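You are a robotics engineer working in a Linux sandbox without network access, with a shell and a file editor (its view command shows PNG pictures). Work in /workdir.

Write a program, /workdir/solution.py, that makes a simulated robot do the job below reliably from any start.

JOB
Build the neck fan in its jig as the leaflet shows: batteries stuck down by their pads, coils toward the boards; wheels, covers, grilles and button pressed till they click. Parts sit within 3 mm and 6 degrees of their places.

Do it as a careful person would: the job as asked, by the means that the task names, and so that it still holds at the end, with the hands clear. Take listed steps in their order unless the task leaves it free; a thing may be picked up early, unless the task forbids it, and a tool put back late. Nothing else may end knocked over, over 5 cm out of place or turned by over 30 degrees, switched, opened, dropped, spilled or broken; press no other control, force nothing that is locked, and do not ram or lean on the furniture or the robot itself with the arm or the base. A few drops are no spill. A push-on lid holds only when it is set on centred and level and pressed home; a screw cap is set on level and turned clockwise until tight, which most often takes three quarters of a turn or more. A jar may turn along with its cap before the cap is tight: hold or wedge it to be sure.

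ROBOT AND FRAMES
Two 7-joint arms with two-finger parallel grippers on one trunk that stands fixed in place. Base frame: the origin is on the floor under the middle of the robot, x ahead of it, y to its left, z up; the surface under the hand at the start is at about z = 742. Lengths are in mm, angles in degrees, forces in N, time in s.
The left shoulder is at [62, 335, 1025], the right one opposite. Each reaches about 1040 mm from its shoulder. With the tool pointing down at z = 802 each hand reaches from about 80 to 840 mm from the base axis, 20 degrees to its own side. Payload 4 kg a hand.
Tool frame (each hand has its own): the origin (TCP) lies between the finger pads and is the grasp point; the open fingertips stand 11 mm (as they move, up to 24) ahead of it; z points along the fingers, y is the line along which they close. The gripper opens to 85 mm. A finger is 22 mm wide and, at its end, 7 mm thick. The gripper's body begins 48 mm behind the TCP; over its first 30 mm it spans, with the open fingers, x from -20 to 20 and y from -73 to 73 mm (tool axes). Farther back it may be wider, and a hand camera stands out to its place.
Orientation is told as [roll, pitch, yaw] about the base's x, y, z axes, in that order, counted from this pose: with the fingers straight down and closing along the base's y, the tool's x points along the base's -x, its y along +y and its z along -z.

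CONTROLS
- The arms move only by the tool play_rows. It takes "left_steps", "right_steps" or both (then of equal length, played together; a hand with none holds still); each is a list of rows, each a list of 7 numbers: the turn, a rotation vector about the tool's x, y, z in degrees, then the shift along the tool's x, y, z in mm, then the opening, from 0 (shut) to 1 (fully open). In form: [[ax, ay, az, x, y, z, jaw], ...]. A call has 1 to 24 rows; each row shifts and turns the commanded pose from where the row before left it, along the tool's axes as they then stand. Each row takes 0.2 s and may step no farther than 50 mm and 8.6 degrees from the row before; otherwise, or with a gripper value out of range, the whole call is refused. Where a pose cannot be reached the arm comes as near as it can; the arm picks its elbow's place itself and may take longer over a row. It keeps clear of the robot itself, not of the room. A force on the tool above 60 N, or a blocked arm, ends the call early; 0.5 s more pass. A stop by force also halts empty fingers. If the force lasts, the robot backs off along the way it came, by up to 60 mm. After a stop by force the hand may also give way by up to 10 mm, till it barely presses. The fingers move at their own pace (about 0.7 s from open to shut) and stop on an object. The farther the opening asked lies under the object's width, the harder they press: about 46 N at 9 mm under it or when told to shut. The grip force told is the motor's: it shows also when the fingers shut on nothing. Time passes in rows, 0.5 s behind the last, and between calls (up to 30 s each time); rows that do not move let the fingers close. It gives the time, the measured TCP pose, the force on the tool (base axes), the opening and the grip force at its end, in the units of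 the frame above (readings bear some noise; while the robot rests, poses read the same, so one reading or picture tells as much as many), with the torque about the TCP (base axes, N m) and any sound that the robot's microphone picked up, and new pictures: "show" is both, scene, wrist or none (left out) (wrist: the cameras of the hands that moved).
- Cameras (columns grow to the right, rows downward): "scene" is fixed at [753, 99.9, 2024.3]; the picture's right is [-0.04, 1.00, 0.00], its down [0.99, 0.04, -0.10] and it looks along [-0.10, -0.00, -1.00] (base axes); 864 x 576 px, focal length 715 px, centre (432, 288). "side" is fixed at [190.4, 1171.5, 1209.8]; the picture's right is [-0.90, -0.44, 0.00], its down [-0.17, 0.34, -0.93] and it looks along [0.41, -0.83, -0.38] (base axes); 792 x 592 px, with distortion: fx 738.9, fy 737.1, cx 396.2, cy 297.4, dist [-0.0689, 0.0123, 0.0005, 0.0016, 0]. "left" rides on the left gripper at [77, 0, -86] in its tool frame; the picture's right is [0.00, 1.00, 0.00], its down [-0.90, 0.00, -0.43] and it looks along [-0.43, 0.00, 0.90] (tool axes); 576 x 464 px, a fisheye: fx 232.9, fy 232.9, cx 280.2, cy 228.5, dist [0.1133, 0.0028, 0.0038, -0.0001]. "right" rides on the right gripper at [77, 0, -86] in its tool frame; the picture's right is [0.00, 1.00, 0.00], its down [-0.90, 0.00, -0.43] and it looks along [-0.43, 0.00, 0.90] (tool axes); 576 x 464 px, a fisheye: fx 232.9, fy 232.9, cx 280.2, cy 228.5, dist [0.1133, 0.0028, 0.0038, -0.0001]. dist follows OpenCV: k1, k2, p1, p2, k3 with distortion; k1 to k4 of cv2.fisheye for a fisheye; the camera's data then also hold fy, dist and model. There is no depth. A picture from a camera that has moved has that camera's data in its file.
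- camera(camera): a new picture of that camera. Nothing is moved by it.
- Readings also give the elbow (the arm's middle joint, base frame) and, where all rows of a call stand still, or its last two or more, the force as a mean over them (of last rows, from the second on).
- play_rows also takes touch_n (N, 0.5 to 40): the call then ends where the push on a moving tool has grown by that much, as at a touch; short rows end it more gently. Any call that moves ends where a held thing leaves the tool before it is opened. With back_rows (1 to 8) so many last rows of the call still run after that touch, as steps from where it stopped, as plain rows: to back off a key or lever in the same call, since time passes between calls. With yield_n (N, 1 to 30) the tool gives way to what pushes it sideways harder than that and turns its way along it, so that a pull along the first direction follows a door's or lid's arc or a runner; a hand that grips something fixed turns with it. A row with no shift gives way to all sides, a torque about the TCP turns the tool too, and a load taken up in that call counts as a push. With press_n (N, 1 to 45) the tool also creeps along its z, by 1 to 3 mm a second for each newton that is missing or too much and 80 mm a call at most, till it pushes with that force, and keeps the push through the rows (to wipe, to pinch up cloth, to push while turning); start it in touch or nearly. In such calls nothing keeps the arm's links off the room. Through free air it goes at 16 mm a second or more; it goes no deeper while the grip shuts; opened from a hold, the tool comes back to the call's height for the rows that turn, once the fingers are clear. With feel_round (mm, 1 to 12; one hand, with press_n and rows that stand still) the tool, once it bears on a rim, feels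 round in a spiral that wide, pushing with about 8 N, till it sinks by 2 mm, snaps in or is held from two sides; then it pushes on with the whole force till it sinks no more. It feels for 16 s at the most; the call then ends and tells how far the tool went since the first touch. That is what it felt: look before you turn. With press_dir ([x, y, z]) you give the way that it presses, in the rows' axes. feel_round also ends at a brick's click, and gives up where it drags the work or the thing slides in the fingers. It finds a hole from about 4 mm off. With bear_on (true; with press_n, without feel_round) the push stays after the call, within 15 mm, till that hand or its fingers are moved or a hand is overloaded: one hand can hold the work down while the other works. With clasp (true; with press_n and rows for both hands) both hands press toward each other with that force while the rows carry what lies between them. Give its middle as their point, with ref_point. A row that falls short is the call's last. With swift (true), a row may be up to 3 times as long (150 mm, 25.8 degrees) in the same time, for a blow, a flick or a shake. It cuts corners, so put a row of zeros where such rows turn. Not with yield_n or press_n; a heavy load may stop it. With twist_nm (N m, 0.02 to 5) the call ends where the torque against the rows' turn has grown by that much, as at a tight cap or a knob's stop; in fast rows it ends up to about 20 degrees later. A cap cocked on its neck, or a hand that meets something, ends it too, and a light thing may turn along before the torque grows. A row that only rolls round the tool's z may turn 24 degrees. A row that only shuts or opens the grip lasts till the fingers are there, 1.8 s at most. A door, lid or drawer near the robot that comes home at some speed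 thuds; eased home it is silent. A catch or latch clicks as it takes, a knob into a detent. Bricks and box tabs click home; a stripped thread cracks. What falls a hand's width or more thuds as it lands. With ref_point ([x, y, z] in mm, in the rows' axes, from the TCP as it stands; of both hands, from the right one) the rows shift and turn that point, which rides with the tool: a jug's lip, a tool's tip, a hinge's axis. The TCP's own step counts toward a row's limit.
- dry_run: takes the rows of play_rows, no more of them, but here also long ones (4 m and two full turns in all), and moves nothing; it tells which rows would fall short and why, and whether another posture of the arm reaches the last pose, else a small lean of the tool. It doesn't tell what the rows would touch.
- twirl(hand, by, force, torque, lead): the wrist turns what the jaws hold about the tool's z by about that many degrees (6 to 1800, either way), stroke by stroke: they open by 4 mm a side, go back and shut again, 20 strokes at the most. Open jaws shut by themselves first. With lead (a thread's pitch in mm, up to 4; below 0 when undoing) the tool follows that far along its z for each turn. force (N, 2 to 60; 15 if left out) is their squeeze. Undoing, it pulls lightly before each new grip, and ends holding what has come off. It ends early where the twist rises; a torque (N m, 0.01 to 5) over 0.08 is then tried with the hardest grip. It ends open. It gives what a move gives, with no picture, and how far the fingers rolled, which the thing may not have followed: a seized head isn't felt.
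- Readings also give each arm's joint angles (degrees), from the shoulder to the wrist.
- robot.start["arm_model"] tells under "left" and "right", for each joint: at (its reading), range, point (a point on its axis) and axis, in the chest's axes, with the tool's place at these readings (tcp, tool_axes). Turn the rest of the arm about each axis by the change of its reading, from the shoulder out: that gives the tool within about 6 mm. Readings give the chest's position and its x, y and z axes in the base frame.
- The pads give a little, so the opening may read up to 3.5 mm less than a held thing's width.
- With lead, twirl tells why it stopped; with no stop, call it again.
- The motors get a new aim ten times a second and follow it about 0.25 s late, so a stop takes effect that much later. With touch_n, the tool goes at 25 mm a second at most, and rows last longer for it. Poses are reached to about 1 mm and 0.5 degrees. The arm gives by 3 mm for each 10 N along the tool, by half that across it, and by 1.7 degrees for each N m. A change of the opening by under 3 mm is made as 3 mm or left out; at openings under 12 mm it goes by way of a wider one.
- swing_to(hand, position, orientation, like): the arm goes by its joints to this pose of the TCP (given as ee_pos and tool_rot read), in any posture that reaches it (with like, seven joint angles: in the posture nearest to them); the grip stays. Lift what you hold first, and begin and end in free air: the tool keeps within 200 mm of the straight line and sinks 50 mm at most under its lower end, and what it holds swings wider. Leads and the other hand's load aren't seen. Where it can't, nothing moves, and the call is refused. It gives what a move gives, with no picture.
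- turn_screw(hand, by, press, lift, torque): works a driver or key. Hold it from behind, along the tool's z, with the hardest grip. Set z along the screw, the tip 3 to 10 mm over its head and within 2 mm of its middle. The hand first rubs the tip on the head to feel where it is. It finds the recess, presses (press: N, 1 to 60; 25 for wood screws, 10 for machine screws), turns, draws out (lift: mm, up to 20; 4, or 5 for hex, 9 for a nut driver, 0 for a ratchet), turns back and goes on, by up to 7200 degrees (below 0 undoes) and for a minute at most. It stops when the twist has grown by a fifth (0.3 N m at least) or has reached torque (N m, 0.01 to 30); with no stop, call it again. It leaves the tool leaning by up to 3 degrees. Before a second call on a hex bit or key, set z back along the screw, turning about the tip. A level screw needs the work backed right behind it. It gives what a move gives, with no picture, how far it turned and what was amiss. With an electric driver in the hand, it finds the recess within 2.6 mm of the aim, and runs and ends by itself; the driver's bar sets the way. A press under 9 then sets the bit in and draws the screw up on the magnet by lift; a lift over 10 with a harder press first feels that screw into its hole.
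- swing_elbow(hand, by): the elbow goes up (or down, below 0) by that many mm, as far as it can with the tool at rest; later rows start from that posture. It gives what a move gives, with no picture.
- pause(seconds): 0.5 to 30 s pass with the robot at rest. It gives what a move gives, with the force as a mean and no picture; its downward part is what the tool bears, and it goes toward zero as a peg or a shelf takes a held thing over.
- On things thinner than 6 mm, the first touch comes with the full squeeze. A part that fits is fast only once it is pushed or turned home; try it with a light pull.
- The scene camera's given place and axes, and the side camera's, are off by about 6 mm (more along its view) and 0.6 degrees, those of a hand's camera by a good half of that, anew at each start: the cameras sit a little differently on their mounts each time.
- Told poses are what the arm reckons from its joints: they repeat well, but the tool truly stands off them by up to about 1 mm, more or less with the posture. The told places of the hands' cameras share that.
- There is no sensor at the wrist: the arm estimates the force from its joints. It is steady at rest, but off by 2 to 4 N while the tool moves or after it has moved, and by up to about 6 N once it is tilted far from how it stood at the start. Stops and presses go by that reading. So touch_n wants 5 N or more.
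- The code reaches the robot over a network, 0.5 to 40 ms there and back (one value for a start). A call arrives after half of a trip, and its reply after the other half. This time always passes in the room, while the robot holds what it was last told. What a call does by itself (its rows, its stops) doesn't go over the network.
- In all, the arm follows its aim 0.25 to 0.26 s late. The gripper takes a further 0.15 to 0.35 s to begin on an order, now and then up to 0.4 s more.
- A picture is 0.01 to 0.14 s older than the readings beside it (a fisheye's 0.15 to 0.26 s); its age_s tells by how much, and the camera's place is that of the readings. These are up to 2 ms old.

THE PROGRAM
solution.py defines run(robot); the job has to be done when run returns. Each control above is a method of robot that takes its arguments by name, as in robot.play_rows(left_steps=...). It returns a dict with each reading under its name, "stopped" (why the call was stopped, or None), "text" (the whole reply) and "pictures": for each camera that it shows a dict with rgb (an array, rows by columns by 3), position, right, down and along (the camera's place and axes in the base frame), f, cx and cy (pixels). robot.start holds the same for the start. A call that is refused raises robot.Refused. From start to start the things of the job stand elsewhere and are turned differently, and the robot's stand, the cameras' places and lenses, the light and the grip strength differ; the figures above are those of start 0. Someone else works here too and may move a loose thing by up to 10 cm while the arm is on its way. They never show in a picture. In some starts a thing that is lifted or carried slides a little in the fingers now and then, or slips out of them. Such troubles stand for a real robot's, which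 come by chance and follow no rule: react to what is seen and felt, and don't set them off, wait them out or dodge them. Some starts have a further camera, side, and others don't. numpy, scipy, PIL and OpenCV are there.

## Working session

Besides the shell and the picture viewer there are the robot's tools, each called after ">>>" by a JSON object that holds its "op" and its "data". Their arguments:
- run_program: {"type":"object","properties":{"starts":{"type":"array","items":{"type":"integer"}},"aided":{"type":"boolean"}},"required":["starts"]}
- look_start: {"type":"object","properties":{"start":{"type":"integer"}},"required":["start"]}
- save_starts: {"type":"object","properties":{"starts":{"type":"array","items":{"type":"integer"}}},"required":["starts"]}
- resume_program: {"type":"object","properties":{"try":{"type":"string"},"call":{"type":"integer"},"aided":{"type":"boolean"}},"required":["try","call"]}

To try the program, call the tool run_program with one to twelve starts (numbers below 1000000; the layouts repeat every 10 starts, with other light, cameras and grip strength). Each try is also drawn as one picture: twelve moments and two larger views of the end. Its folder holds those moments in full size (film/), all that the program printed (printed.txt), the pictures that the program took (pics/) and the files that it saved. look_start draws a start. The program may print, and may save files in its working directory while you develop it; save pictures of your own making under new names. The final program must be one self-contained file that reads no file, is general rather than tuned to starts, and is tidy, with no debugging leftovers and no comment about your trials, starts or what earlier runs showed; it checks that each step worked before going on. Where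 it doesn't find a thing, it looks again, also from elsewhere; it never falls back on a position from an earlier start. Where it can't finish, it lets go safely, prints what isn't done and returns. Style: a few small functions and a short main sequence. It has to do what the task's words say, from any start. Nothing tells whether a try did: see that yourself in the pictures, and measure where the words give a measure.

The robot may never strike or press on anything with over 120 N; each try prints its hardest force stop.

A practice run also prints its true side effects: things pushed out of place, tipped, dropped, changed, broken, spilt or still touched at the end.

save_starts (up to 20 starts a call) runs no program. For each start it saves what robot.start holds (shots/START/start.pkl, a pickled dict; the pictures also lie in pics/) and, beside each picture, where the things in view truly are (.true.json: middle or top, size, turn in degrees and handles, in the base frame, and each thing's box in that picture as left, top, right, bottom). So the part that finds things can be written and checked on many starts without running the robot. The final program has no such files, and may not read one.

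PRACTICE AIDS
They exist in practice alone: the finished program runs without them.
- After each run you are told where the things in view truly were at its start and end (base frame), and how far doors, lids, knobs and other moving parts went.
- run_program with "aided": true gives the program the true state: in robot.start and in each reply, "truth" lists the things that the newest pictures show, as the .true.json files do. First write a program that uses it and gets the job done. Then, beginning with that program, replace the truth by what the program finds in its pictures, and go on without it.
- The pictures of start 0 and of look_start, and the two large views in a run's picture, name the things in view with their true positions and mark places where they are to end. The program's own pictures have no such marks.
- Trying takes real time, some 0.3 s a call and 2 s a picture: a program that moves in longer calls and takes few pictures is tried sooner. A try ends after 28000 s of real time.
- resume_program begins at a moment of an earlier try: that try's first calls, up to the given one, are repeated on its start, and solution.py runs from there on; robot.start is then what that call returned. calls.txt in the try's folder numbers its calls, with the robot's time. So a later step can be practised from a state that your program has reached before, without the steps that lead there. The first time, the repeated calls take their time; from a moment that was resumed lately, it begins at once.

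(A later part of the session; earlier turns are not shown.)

View /workdir/tmp/a.png

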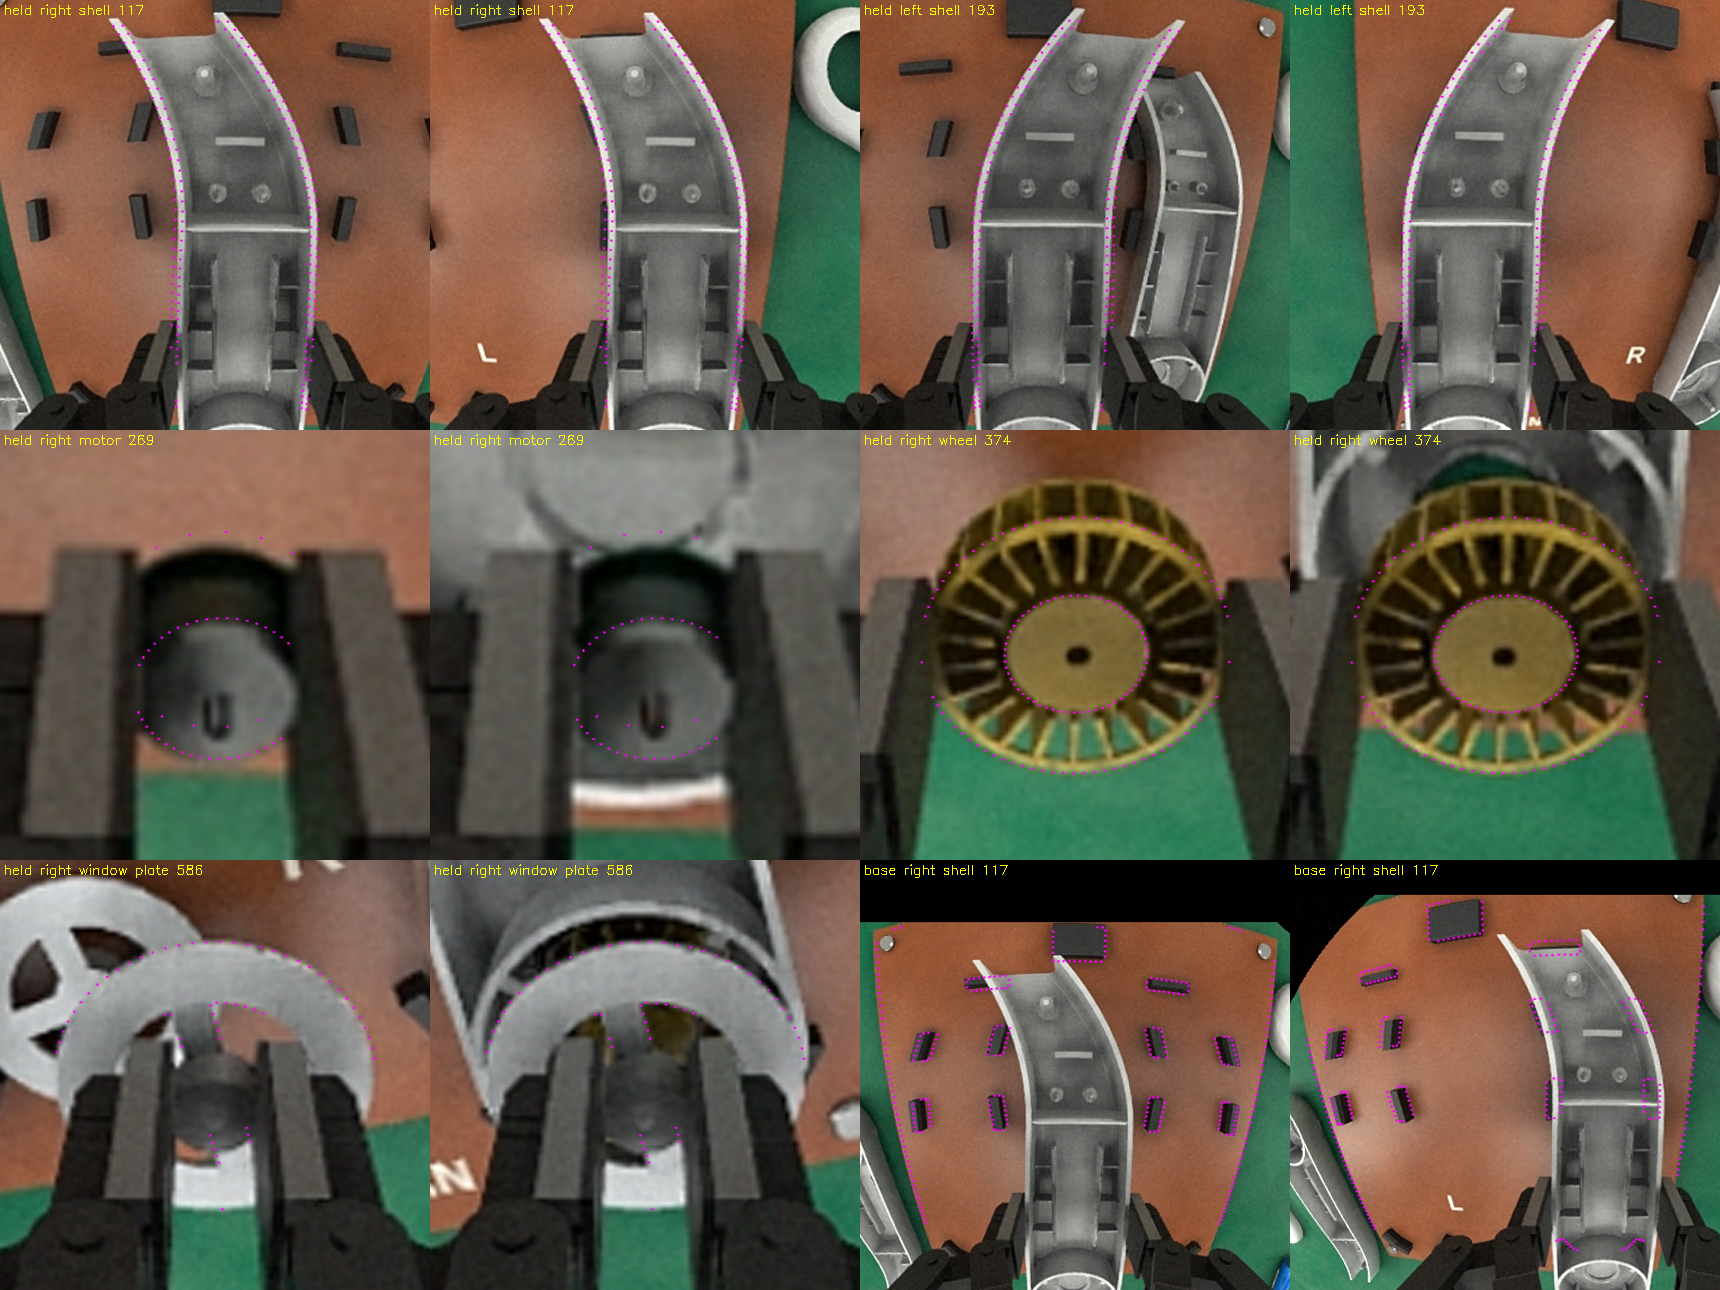

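```bash
cd /workdir && wc -l src/*.py && cat src/a_geometry.py src/b_camera.py src/c_shapes.py src/d_fit.py
```

```text
   83 src/a_geometry.py
   63 src/b_camera.py
  125 src/c_shapes.py
   91 src/d_fit.py
   63 src/e_find.py
   79 src/f_parts.py
  115 src/g_hand.py
  105 src/h_bench.py
  104 src/i_look.py
   76 src/j_plan.py
  179 src/k_work.py
 1083 total
"""Builds the neck fan in its jig, step by step as the leaflet shows.

Lengths are in mm and angles in degrees. Poses are 4 x 4 matrices in the base frame.
"""
import itertools
from dataclasses import dataclass, replace

import cv2
import numpy as np
from scipy.ndimage import gaussian_filter1d, map_coordinates
from scipy.spatial.transform import Rotation


class Trouble(Exception):
    """A step did not work, but may if it is tried again."""


class Lost(Exception):
    """The job cannot go on."""


# ---------------------------------------------------------------- geometry

def frame(position=(0, 0, 0), turn=(0, 0, 0)):
    """The pose with this origin and this rotation vector."""
    pose = np.eye(4)
    pose[:3, :3] = Rotation.from_rotvec(turn, degrees=True).as_matrix()
    pose[:3, 3] = position
    return pose


def flat(x=0, y=0, z=0, yaw=0):
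    return frame((x, y, z), (0, 0, yaw))


def inverse(pose):
    return np.linalg.inv(pose)


def apply(pose, points):
    return np.asarray(points, float) @ pose[:3, :3].T + pose[:3, 3]


def turn_of(pose):
    return Rotation.from_matrix(pose[:3, :3]).as_rotvec(degrees=True)


def yaw_of(pose):
    return np.degrees(np.arctan2(pose[1, 0] - pose[0, 1], pose[0, 0] + pose[1, 1]))


def tilt_of(pose):
    return np.degrees(np.arccos(np.clip(pose[2, 2], -1, 1)))


def wrap(angle):
    return (angle + 180) % 360 - 180


def length(vectors):
    return np.linalg.norm(vectors, axis=-1)


def unit(vectors):
    return vectors / (length(vectors)[..., None] + 1e-12)


def levelled(pose):
    return flat(*pose[:3, 3], yaw_of(pose))


def raised(pose, height):
    return flat(z=height) @ pose


DOWN = frame(turn=(180, 0, 0))  # the tool with its fingers down, closing along y, its camera toward x


def tip_reach(opening):
    """How far the fingertips stand ahead of the TCP."""
    return np.sqrt(57.15 ** 2 - (opening / 2 - 5.5) ** 2) - 33.05


# ---------------------------------------------------------------- pictures

LIGHT, DARK, PALE, RED, BLUE, YELLOW, GREEN, LIME = range(8)


class View:
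    """A picture with its camera; for a hand camera also with the tool's pose and opening."""

    def __init__(self, picture, mount=np.eye(4), tool=None, opening=None):
        u, _, v = np.linalg.svd(np.array([picture[k] for k in ("right", "down", "along")]).T)
        self.told = frame(picture["position"])
        self.told[:3, :3] = u @ v
        self.pose = self.told @ mount
        self.focal = np.array([picture["f"], picture.get("fy", picture["f"])])
        self.centre = np.array([picture["cx"], picture["cy"]])
        self.fisheye = picture["dist"] if picture.get("model") == "fisheye" else None
        self.rgb, self.tool, self.opening = picture["rgb"], tool, opening
        self.free = np.pad(np.ones(np.subtract(self.rgb.shape[:2], 8), np.uint8), 4)
        r, g, b = cv2.split(cv2.GaussianBlur(self.rgb.astype(np.float32), (0, 0), 0.6))
        low, high = np.min([r, g, b], axis=0), np.max([r, g, b], axis=0)
        self.channels = [low, -high, 200 * low / (high + 10), r - 2 * g + b, b - (r + g) / 2,
                         np.minimum(r, g) - b, g - r, 2 * (g - b)]

    def project(self, points):
        p = (points - self.pose[:3, 3]) @ self.pose[:3, :3]
        if self.fisheye is None:
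            return p[..., :2] / p[..., 2:] * self.focal + self.centre
        angle = np.arctan2(length(p[..., :2]), p[..., 2])
        radius = angle * np.polyval([*self.fisheye[::-1], 1], angle ** 2)
        return unit(p[..., :2]) * radius[..., None] * self.focal + self.centre

    def hide(self, points):
        """Leaves out what lies behind the body that these points span."""
        cv2.fillPoly(self.free, [cv2.convexHull(self.project(points).astype(np.int32))], 0)

    def sees(self, points):
        """Which points are in the picture, not left out and not behind the camera's own gripper."""
        pixels = self.project(points)
        at = np.clip(pixels, 0, np.subtract(self.free.shape[::-1], 1)).astype(int)
        seen = self.free[at[..., 1], at[..., 0]] > 0
        if self.tool is None:
            return seen
        seen &= length(pixels - self.centre) < 1.18 * self.focal[0]
        eye = apply(inverse(self.tool), self.pose[:3, 3])
        ray = apply(inverse(self.tool), points) - eye
        half, tip = self.opening / 2, tip_reach(self.opening)
        fingers = [(x, half - 1, half + 9, tip + 1) for x in (11.5, 4, -4, -11)]
        for x, inner, outer, end in fingers + [(11.5, half, half + 17, tip - 12), (15, half - 6, 80, tip - 36),
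                                               (20, 0, 80, tip - 57)]:
            share = (x - eye[0]) / np.minimum(ray[..., 0], -1e-6)
            y, z = np.abs(eye[1] + share * ray[..., 1]), eye[2] + share * ray[..., 2]
            seen &= ~((share < 1.01) & (y >= inner) & (y < outer) & (z < end))
        return seen

    def sample(self, channel, pixels):
        """Each row of pixels, read from its own channel."""
        values = np.zeros(pixels.shape[:-1])
        for c in np.unique(channel):
            at = pixels[channel == c]
            values[channel == c] = map_coordinates(self.channels[c], [at[..., 1], at[..., 0]], order=1, mode="nearest")
        return values


# ---------------------------------------------------------------- shapes
# A part's origin is on its underside and its x points to the neck once it is built in.
# The jig's origin is in the middle of its top.

def ring(radius, x=0, y=0, start=0, end=360):
    angle = np.radians(np.linspace(start, end, 49))
    return np.c_[x + radius * np.cos(angle), y + radius * np.sin(angle)]


def box(x0, x1, y0, y1):
    return np.array([(x0, y0), (x1, y0), (x1, y1), (x0, y1), (x0, y0)], float)


def edge(path, z, channel, top=None, bend=0, step=1.5):
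    """Points along a contour; the channel is stronger on the path's left.

    With top it is a wall from z up to there, with bend it is rounded by that radius.
    Rows hold x, y, z, the outward normal, half the wall's height, the bend and the channel.
    """
    path = np.asarray(path, float)
    run = np.r_[0, np.cumsum(length(np.diff(path, axis=0)))]
    count = max(2, round(run[-1] / step))
    at = (np.arange(count) + 0.5) * run[-1] / count
    before, here, after = (np.c_[np.interp(s, run, path[:, 0]), np.interp(s, run, path[:, 1])]
                           for s in (at - 0.7, at, at + 0.7))
    way, one = unit(after - before), np.ones(count)
    top = z if top is None else top
    return np.c_[here, one * (z + top) / 2, way[:, 1], -way[:, 0], 0 * one,
                 one * (top - z) / 2, one * bend, one * channel]


def mirrored(edges, sign=-1):
    return edges * [1, sign, 1, 1, sign, 1, 1, 1, 1]


def pod_outline(inset=0):
    """The outline that the right shell and the right cover share, open at the neck."""
    x = np.linspace(2, 167, 56)
    middle = 0.0066 * np.maximum(x - 106.8, 0) ** 2
    half = np.interp(x, [0, 20, 40, 60, 100, 120, 167.5], [28.45, 27.7, 26.85, 25.55, 22.4, 20.75, 15.9])
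    half -= inset * np.hypot(1, np.gradient(middle, x))
    return np.vstack([np.c_[x, middle + half][::-1], ring(28.45 - inset, 0, 0, 90, 270), np.c_[x, middle - half]])


def shell_edges():
    inside = pod_outline(2.15)[::-1]
    return [edge(pod_outline(), 22, LIGHT, step=3), edge(inside[:48], 22, LIGHT, step=3),
            edge(inside[-48:], 22, LIGHT, step=3), edge(ring(26.4)[::-1], 21.8, LIGHT, step=2),
            edge(ring(28.45, 0, 0, -45, 45), 21.5, LIGHT, step=2)]


def cover_edges():
    slots = [edge(box(x - 1.25, x + 1.25, 4, 22.9 - 0.073 * x)[::-1], 15, LIGHT, step=2.5) for x in range(45, 94, 8)]
    return [edge(pod_outline(0.25), 3, LIGHT, top=11, step=4), edge(ring(17.25)[::-1], 14.9, LIGHT), np.vstack(slots)]


def motor_edges():
    return [edge(ring(7), 9.2, PALE, step=0.8), edge(ring(10), 1, GREEN, step=3)]


def wheel_edges():
    return [edge(ring(20.7), 12.6, YELLOW), edge(ring(9.5), 12.6, YELLOW, step=1)]


def plate_edges():
    window = np.vstack([[(3, 8)], ring(15.4, 0, 0, 78.7, 11.3), [(8, 3)]])
    windows = [edge(window @ flat(yaw=a)[:2, :2], 1.4, LIGHT) for a in (0, 90, 180, 270)]
    return [edge(ring(25.4), 1.3, LIGHT, step=2), np.vstack(windows)]


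def battery_edges():
    return [edge([(-31, 0), (31, 0)], 10.3, BLUE, bend=9), edge([(31, 0), (-31, 0)], 10.3, BLUE, bend=9),
            edge([(-33.9, 3), (-33.9, -3)], 2, BLUE, top=18, step=0.5),
            edge([(33.9, -3), (33.9, 3)], 4, BLUE, top=18, step=0.5)]


def board_edges(channel, near, far):
    holes = [edge(ring(2, -7.1, y)[::-1], 1.6, channel, step=1) for y in (-7.5, 7.5)]
    return [edge(box(-12, 12, -12, 12), 1.6, channel), np.vstack(holes),
            edge(box(near, far, -6, 6), 9.6, LIGHT, step=0.6)]


BAND_RADIUS, BAND_CENTRE, BAND_EYE = 65.7, -26.5, 61.6


def band_arc(offset, half_angle):
    return ring(BAND_RADIUS + offset, BAND_CENTRE, 0, -half_angle, half_angle)


def band_edges():
    eye, hole = edge(ring(8, 0, BAND_EYE, 45, 265), 12, LIGHT), edge(ring(3.3, 0, BAND_EYE)[::-1], 11, LIGHT, step=1)
    return [edge(band_arc(0, 55), 6, LIGHT, bend=7.4, step=2.5), edge(band_arc(0, -55), 6, LIGHT, bend=7.4, step=2.5),
            np.vstack([eye, mirrored(eye)]), np.vstack([hole, mirrored(hole)])]


def grille_edges(channel):
    return [edge(ring(21), 3.2, channel, top=8.2)]


def button_edges():
    return [edge(ring(6.5), 0.8, RED, top=10, step=0.7)]


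def jig_edges():
    stops = [[(2.8, 99.0), (22.8, 97.3), (22.8, 104.2), (2.8, 105.8)],
             [(2.8, 44.2), (22.8, 45.8), (22.8, 52.7), (2.8, 51.0)],
             [(47.3, 92.6), (63.3, 84.4), (63.3, 91.3), (47.3, 99.3)],
             [(47.3, 44.4), (63.3, 39.4), (63.3, 46.0), (47.3, 51.2)],
             [(-109.7, 86.3), (-103, 96), (-93.4, 102.6), (-95.8, 108.4), (-107.3, 100.3), (-115.4, 88.7)],
             [(-115.4, 61.3), (-107.3, 49.7), (-95.8, 41.6), (-93.4, 47.4), (-103, 54), (-109.7, 63.7)]]
    half = [edge(stop + stop[:1], 0, DARK, top=8.5, step=3) for stop in stops]
    half.append(edge(box(85.8, 91.8, 39, 63), 0, DARK, top=3.5, step=3))
    return [edge(box(-131.8, 131.8, -124.2, 124.2), 0, RED, step=4),
            edge(box(100, 118, -14, 14), 0, DARK, top=4.5, step=3), *[np.vstack([e, mirrored(e)]) for e in half]]



LEAFLET_HALF, LEAFLET_DEPTH, LEAFLET_SLOPE = 210, 157, 1.6


def leaflet_edges():
    edges = edge([(90, LEAFLET_HALF), (0, LEAFLET_HALF), (0, -LEAFLET_HALF), (90, -LEAFLET_HALF)], 0, RED, step=4)
    edges[:, 2] = edges[:, 0] * LEAFLET_SLOPE
    return edges

# ---------------------------------------------------------------- fitting shapes to pictures

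def contour(edges, pose, view):
    """The model's points that form its contour from this camera, in the part's axes, and their tangents."""
    points, normal, wall, bend = edges[:, :3], edges[:, 3:6], edges[:, 6], edges[:, 7]
    to_eye = apply(inverse(pose), view.pose[:3, 3]) - points
    across, up = unit(np.c_[to_eye[:, 2], -np.sum(to_eye * normal, axis=1)]).T
    points = points + normal * (bend * across)[:, None] + np.outer(bend * up + wall * np.sign(up), [0, 0, 1])
    return points, np.cross([0, 0, 1], normal)


@dataclass
class Match:
    """Contour points of a model and where one picture shows them."""
    view: View
    points: np.ndarray
    pixels: np.ndarray
    normals: np.ndarray
    weights: np.ndarray

    def misses(self, pose, swell=0):
        return np.sum((self.view.project(apply(pose, self.points)) - self.pixels) * self.normals, axis=1) + swell


def visible_contour(edges, pose, view):
    points, tangents = contour(edges, pose, view)
    seen = view.sees(apply(pose, points))
    pixels = view.project(apply(pose, points[seen]))
    way = unit(view.project(apply(pose, (points + 0.1 * tangents)[seen])) - pixels)
    return points[seen], pixels, np.c_[-way[:, 1], way[:, 0]], edges[seen, 8].astype(int)


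def match(edges, pose, view, reach):
    """Seeks each contour point along its normal, up to reach pixels away."""
    points, pixels, normals, channel = visible_contour(edges, pose, view)
    steps = np.arange(-reach - 1.5, reach + 1.6, 0.5)
    profile = view.sample(channel, pixels[:, None] + steps[:, None] * normals[:, None])
    drop = -2 * gaussian_filter1d(profile, 1.2, axis=1, order=1, mode="nearest")
    peaks = np.where((drop >= np.roll(drop, 1, 1)) & (drop > np.roll(drop, -1, 1)), drop, 0)
    best = np.argmax((peaks * np.exp(-(steps / reach) ** 2))[:, 2:-2], axis=1) + 2
    a, b, c = (drop[np.arange(len(best)), best + k] for k in (-1, 0, 1))
    shift = steps[best] + np.clip(0.25 * (c - a) / np.maximum(2 * b - a - c, 1e-6), -0.5, 0.5)
    weights = np.clip((peaks[np.arange(len(best)), best] - 2) / 8, 0, 1)
    return Match(view, points, pixels + shift[:, None] * normals, normals, weights)


def solve(misses, weights, x, spread, scale):
    """Least squares in which misses far above scale count little and x is held to within spread of zero."""
    for _ in range(2):
        now = misses(x)
        slopes = np.array([(misses(x + nudge) - now) / 1e-3 for nudge in np.eye(len(x)) * 1e-3]).T
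        step = np.zeros(len(x))
        for _ in range(8):
            trust = weights / (max(scale, 0.7) ** 2 * (1 + ((now + slopes @ step) / scale) ** 2))
            step = -np.linalg.solve(slopes.T * trust @ slopes + np.diag(spread ** -2.0),
                                    slopes.T * trust @ now + x / spread ** 2)
        x = x + step
    return x


def adjust(edges, views, place, x, spread, reaches):
    """Tunes x till the model at place(x, view) lies on the pictures; also tells the share of its contour found."""
    x, spread = np.r_[x, 0], np.r_[spread, 0.15]
    for reach in reaches:
        matches = [match(edges, place(x, view), view, reach) for view in views]
        weights = np.concatenate([m.weights for m in matches])

        def misses(x):
            return np.concatenate([m.misses(place(x, m.view), x[-1]) for m in matches])

        x = solve(misses, weights, x, spread, reach / 4)
    return x, np.sum(weights * (np.abs(misses(x)) < 1)) / max(len(weights), 20)


def fit(edges, views, pose, spread, reaches=(5, 3, 2)):
    """The pose of a model in these pictures, and the share of its contour that was found.

    spread is how far it may be from the given pose: along, then about its own x, y and z.
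    """
    x, share = adjust(edges, views, lambda x, view: pose @ frame(x[:3], x[3:6]), np.zeros(6), spread, reaches)
    return pose @ frame(x[:3], x[3:6]), share


def fit_mount(edges, views, pose):
    """The pose of a level model of known height, how the camera sits on its mount, and the share found."""
    def place(x, view):
        return view.pose @ inverse(view.told @ frame(x[3:6], x[6:9])) @ pose @ flat(*x[:2], 0, x[2])

    x, share = adjust(edges, views, place, np.zeros(9), (10, 10, 3, 5, 5, 5, 1, 1, 1), (16, 12, 8, 5, 3, 2))
    return pose @ flat(*x[:2], 0, x[2]), frame(x[3:6], x[6:9]), share
```

```bash
cd /workdir && cat src/e_find.py src/f_parts.py src/g_hand.py
```

```text
# ---------------------------------------------------------------- finding shapes by their colours

def colours_of(rgb):
    hue, strength, value = cv2.split(cv2.cvtColor(rgb.astype(np.float32), cv2.COLOR_RGB2HSV))

    def hues(low, high, least=0.26):
        return ((hue - low) % 360 < high - low) & (strength > least) & (strength * value > 14)

    mat, red = hues(95, 182), hues(-45, 11, 0.12)
    return {"mat": mat, "lime": hues(80, np.median(hue[mat]) - 9 if mat.any() else 140), "jig": hues(5, 30, 0.15),
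            "pale": (strength <= 0.26) & (value > 45) & ~red, "blue": hues(192, 222), "navy": hues(212, 270),
            "yellow": hues(28, 70), "red": red}


def stamp(path, size, width=0):
    """A filter that averages over a polygon, or over a stripe of that width round it; all in pixels."""
    fine = np.zeros((4 * size, 4 * size), np.uint8)
    corners = [np.round(4 * path + 2 * size - 0.5).astype(np.int32)]
    if width:
        cv2.polylines(fine, corners, True, 1, int(8 * width))
    cv2.fillPoly(fine, corners, 0 if width else 1)
    return fine.reshape(size, 4, size, 4).sum(axis=(1, 3)).astype(np.float32) / fine.sum()


class Chart:
    """A picture redrawn as the bench looks from straight above, sorted into colours."""

    def __init__(self, view, centre, half, step):
        x, y = np.meshgrid(np.arange(-half[0], half[0], step), np.arange(-half[1], half[1], step))
        self.step, self.points = step, np.dstack([x, y, 0 * x]) + np.asarray(centre, float)
        rgb = cv2.remap(view.rgb, view.project(self.points).astype(np.float32), None, cv2.INTER_LINEAR)
        colours, seen = colours_of(rgb), view.sees(self.points)
        bench = cv2.morphologyEx(np.uint8(seen & (colours["mat"] | colours["jig"])), cv2.MORPH_OPEN, np.ones((3, 3)))
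        bench = cv2.morphologyEx(bench, cv2.MORPH_CLOSE, np.ones((7, 7)))
        outlines = sorted(cv2.findContours(bench, cv2.RETR_EXTERNAL, cv2.CHAIN_APPROX_SIMPLE)[0], key=cv2.contourArea)
        self.bench = seen & (cv2.fillPoly(0 * bench, [cv2.convexHull(o) for o in outlines[-1:]], 1) > 0)
        self.colours = {name: np.float32(mask & self.bench) for name, mask in colours.items()}

    def share(self, colours, path, width=0):
        """For each point, how much of the polygon laid there, or of a stripe round it, has these colours."""
        size = 2 * int((np.abs(path).max() + width) / self.step) + 3
        mask = sum(self.colours[name] for name in colours.split())
        return cv2.filter2D(mask, -1, stamp(path / self.step, size, width / self.step), borderType=cv2.BORDER_CONSTANT)

    def scores(self, patches, yaw):
        turn = flat(yaw=yaw)[:2, :2].T
        score = (1 - self.share(patches[0][0], patches[0][1] @ turn, width=6)) ** 2
        for colours, path in patches:
            share = self.share(colours.removeprefix("not "), path @ turn)
            score *= 1 - share if colours.startswith("not ") else share
        return score

    def spots(self, patches, yaws, count=6):
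        """The best places for a pattern of coloured patches, the first of which is its outline: (score, pose)."""
        scores = np.array([self.scores(patches, yaw) for yaw in yaws])
        best, found = scores.max(axis=0), []
        for _ in range(count):
            i, j = np.unravel_index(best.argmax(), best.shape)
            found.append((best[i, j], flat(*self.points[i, j], yaws[scores[:, i, j].argmax()])))
            best[length(self.points - self.points[i, j]) < 22] = 0
        return found


# ---------------------------------------------------------------- the parts, in the leaflet's order

@dataclass(eq=False)
class Part:
    name: str
    edges: np.ndarray
    patches: list  # its colours from above
    height: float
    width: float  # between the fingers
    tips: float  # the fingertips' height over its underside
    seat: tuple  # its place on the base
    entry: float  # how far over its seat it first meets something
    grips: tuple = tuple((0, 0, heading) for heading in range(0, 360, 15))  # x, y and the camera's side
    symmetry: float = 360  # the least turn that leaves it the same
    pitch: float = 16  # how far the hand may lean as it sets it in
    presses: tuple = ()  # where it is pressed home
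    clicks: bool = False
    base: str = "shell"
    side: str = "right"

    def __post_init__(self):
        self.edges = np.vstack(self.edges)
        self.outline = self.patches[0][1]
        self.middle = np.r_[(self.outline.min(axis=0) + self.outline.max(axis=0)) / 2, self.height / 2]
        self.yaws = [0] if self.symmetry == ROUND else list(range(0, self.symmetry, 5))
        self.title = f"{self.side} {self.name}".strip()

    def on_left(self, **changes):
        mirror = dict(side="left", edges=mirrored(self.edges), seat=np.multiply(self.seat, (1, -1, 1)),
                      patches=[(colours, path * (1, -1)) for colours, path in self.patches],
                      grips=[(x, -y, -heading) for x, y, heading in self.grips],
                      presses=[(x, -y) for x, y in self.presses])
        return replace(self, **{**mirror, **changes})


def pod_patches(well):
    return [("pale", pod_outline()), (well, ring(12)), ("pale", ring(4, 115, -14)), ("pale", ring(4, 160, 27)),
            ("not pale", ring(4, 110, 34)), ("not pale", ring(4, 163, -9))]


def board_patches(colour, near, far):
    return [(f"{colour} pale", box(-12, 12, -12, 12)), ("pale", box(near, far, -5, 5)), (colour, box(-12, -2, -5, 5))]


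def band_grips():
    return [(BAND_CENTRE + BAND_RADIUS * np.cos(np.radians(a)), BAND_RADIUS * np.sin(np.radians(a)), a + side)
            for a, side in ((0, 90), (0, -90), (-22, 90), (22, -90))]


ROUND = 1
SHELL = Part("shell", shell_edges(), pod_patches("pale"), height=22, width=52, tips=7, seat=(-82, -75, 0), entry=9,
             grips=((57, 0, 0), (57, 0, 180)), base="jig")
MOTOR = Part("motor", motor_edges(), [("pale", ring(7)), ("not lime red", ring(14))], height=13.6, width=14, tips=3.5,
             seat=(0, 0, 2), entry=3, symmetry=ROUND, pitch=8)
WHEEL = Part("wheel", wheel_edges(), [("yellow", ring(20.5))], height=12.6, width=41, tips=8.6, seat=(0, 0, 5),
             entry=13, symmetry=ROUND, pitch=8, presses=((0, 0),), clicks=True)
PLATE = Part("window plate", plate_edges(),
             [("pale", ring(25.4)), ("not pale", ring(3, 8.3, 8.3)), ("not pale", ring(3, -8.3, -8.3))],
             height=9.6, width=13, tips=3.5, seat=(0, 0, 18), entry=4, symmetry=90)
BATTERY = Part("battery", battery_edges(), [("blue", box(-34, 34, -9, 9))], height=19.3, width=18, tips=8,
               seat=(65.6, 0, 2), entry=6, grips=((0, 0, 0), (0, 0, 180)), pitch=8, presses=((0, 0),))
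BOARD = Part("board", board_edges(LIME, 0.8, 9.4), board_patches("lime", 2, 8), height=9.6, width=8.6, tips=5,
             seat=(124.1, 3, 9.7), entry=5, grips=((5.1, 1.5, 90), (5.1, 1.5, -90)), pitch=8)
BAND = Part("neck band", band_edges(), [("pale", np.vstack([band_arc(7, 72), band_arc(-7, -72)]))], height=12,
            width=14, tips=2, seat=(70, 0, 4.5), entry=13, grips=band_grips(), base="jig", side="")
COVER = Part("cover", cover_edges(), pod_patches("not pale"), height=15, width=51.5, tips=4.5, seat=(0, 0, 19),
             entry=4, grips=((66, 0, 0), (66, 0, 180)), presses=((70, 0), (30, 0), (145, 9)), clicks=True)
BUTTON = Part("button", button_edges(), [("red", ring(6.5))], height=10, width=13, tips=5, seat=(123.5, 3, 15),
              entry=4, symmetry=ROUND, presses=((0, 0),), clicks=True, base="cover")
GRILLE = Part("grille", grille_edges(RED), [("red", ring(21))], height=9, width=42, tips=4, seat=(0, 0, 11.8),
              entry=4, symmetry=ROUND, pitch=8, presses=((0, 0),), clicks=True, base="cover")
PARTS = [SHELL, SHELL.on_left(), MOTOR, MOTOR.on_left(), WHEEL, WHEEL.on_left(), PLATE, PLATE.on_left(),
         BATTERY, BATTERY.on_left(), BOARD,
         BOARD.on_left(edges=board_edges(BLUE, 1, 6.5), patches=board_patches("navy", 1.5, 6), width=5.5,
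                       grips=((3.75, -1.5, 90), (3.75, -1.5, -90))),
         BAND, COVER, COVER.on_left(), BUTTON, GRILLE,
         GRILLE.on_left(edges=grille_edges(BLUE), patches=[("blue", ring(21))])]


# ---------------------------------------------------------------- moving a hand

TIP, WRIST, WIDE = tip_reach(0), 309.5, 85
NEAR, FAR = 275, 722  # the wrist's distances from its shoulder between which the arm moves freely


def line(start, end, step=45):
    """Poses along the straight way from start to end, a row apart."""
    shift, turn = end[:3, 3] - start[:3, 3], turn_of(inverse(start) @ end)
    count = int(max(length(shift) / step, length(turn) / 7.5)) + 1
    return [frame(shift * u) @ start @ frame(turn=turn * u) for u in np.linspace(0, 1, count + 1)[1:]]


class Hand:
    """One arm with its gripper and camera; aim is the pose that it was last told to take."""

    def __init__(self, robot, name):
        self.robot, self.name, self.reading = robot, name, robot.start
        self.side = 1 if name == "left" else -1
        self.shoulder = np.array([60, 330 * self.side, 1025.0])
        self.home = self.pointing((150, 690 * self.side, 890))
        self.aim, self.jaw = self.pose, WIDE
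        self.mount, self.jig = np.eye(4), None

    def read(self, what):
        return np.array(self.reading[f"{self.name}_{what}"])

    @property
    def pose(self):
        turn = Rotation.from_euler("xyz", self.read("tool_rot"), degrees=True).as_rotvec(degrees=True)
        return frame(self.read("ee_pos"), turn) @ frame(turn=(0, 180, 0))

    def bearing(self, point):
        return np.degrees(np.arctan2(point[1] - self.shoulder[1], point[0] - self.shoulder[0]))

    def polar(self, pose):
        """A pose as bearing and distance from the shoulder, height, lean (two angles) and twist of the wrist."""
        bearing = self.bearing(pose[:3, 3])
        local = inverse(flat(*self.shoulder[:2], 0, bearing)) @ pose @ DOWN
        twist = yaw_of(local)
        return np.r_[bearing, local[[0, 2], 3], turn_of(local @ flat(yaw=-twist))[:2], twist]

    def from_polar(self, bearing, distance, height, lean_x, lean_y, twist):
        return (flat(*self.shoulder[:2], 0, bearing) @ frame((distance, 0, height), (lean_x, lean_y, 0))
                @ flat(yaw=twist) @ DOWN)

    def reaches(self, pose):
        return NEAR < length(apply(pose, (0, 0, -WRIST)) - self.shoulder) < FAR and abs(self.polar(pose)[5]) < 150

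    def pointing(self, point, twist=0):
        """The most upright pose within reach that has the shut fingertips at point."""
        for lean in sorted(range(-20, 60), key=abs):
            pose = self.from_polar(self.bearing(point), length((point - self.shoulder)[:2]), point[2], 0, -lean, twist)
            if self.reaches(pose @ flat(z=-TIP)):
                return pose @ flat(z=-TIP)
        raise Trouble("out of reach")

    def move(self, *poses, jaw=None, step=45, **options):
        """Goes straight through the poses; tells whether it got to the end without a stop."""
        self.jaw = self.jaw if jaw is None else min(max(jaw, 0), WIDE)
        path = [self.aim]
        for pose in poses or [self.aim]:
            path += line(path[-1], pose, step)
        steps = [inverse(a) @ b for a, b in zip(path, path[1:])]
        rows = [np.r_[turn_of(s), s[:3, 3], self.jaw / WIDE].tolist() for s in steps]
        for first in range(0, len(rows), 24):
            self.reading = self.robot.play_rows(**{f"{self.name}_steps": rows[first:first + 24]}, **options)
            if self.reading["stopped"]:
                self.aim = self.pose
                return False
        self.aim = path[-1]
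        return True

    def go(self, *poses, **options):
        if not self.move(*poses, **options):
            raise Trouble(self.reading["stopped"])

    def touches(self, pose, force=6):
        """Creeps toward pose; tells whether something was met on the way."""
        return not self.move(pose, step=3, touch_n=force)

    def settle(self, pose, **options):
        """Goes to pose and nudges the arm till it reads that pose."""
        self.go(pose, **options)
        for _ in range(4):
            miss = inverse(self.pose) @ pose
            if length(miss[:3, 3]) < 0.25 and length(turn_of(miss)) < 0.25:
                return
            self.aim = self.pose
            self.go(pose)

    def travel(self, pose, floor, gate, **options):
        """Goes round the shoulder to pose, above floor, and beyond x = gate only straight out and in."""
        ends = [raised(p, max(floor - p[2, 3], 0)) for p in (self.aim, pose)]
        a, b = (self.polar(flat(x=min(gate - p[0, 3], 0)) @ p) for p in ends)
        count = int(max(abs(b[0] - a[0]) / 20, abs(b[5] - a[5]) / 60)) + 1
        arc = [self.from_polar(*p) for p in np.linspace(a, b, count + 1)]
        detour = [flat(x=min(gate - p[0, 3], 0)) @ p for p in arc]
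        close = length((pose - self.aim)[:2, 3]) < 90 and abs(b[5] - a[5]) < 120
        self.go(ends[0], *([] if close else detour), ends[1], pose, **options)
        self.aim = self.pose

    def unwind(self):
        """Swings the arm home into its plain posture, with the elbow up."""
        bearing = self.bearing(self.home[:3, 3])
        self.reading = self.robot.swing_to(hand=self.name, position=self.home[:3, 3].tolist(),
                                           orientation=[0, 0, float(wrap(bearing + 180))],
                                           like=[-abs(float(bearing)), 20, 0, 110, 0, 50, 0])
        self.aim = self.pose

    def look(self):
        picture = self.robot.camera(camera=self.name)["pictures"][self.name]
        return View(picture, self.mount, self.pose, float(self.read("opening")))
```

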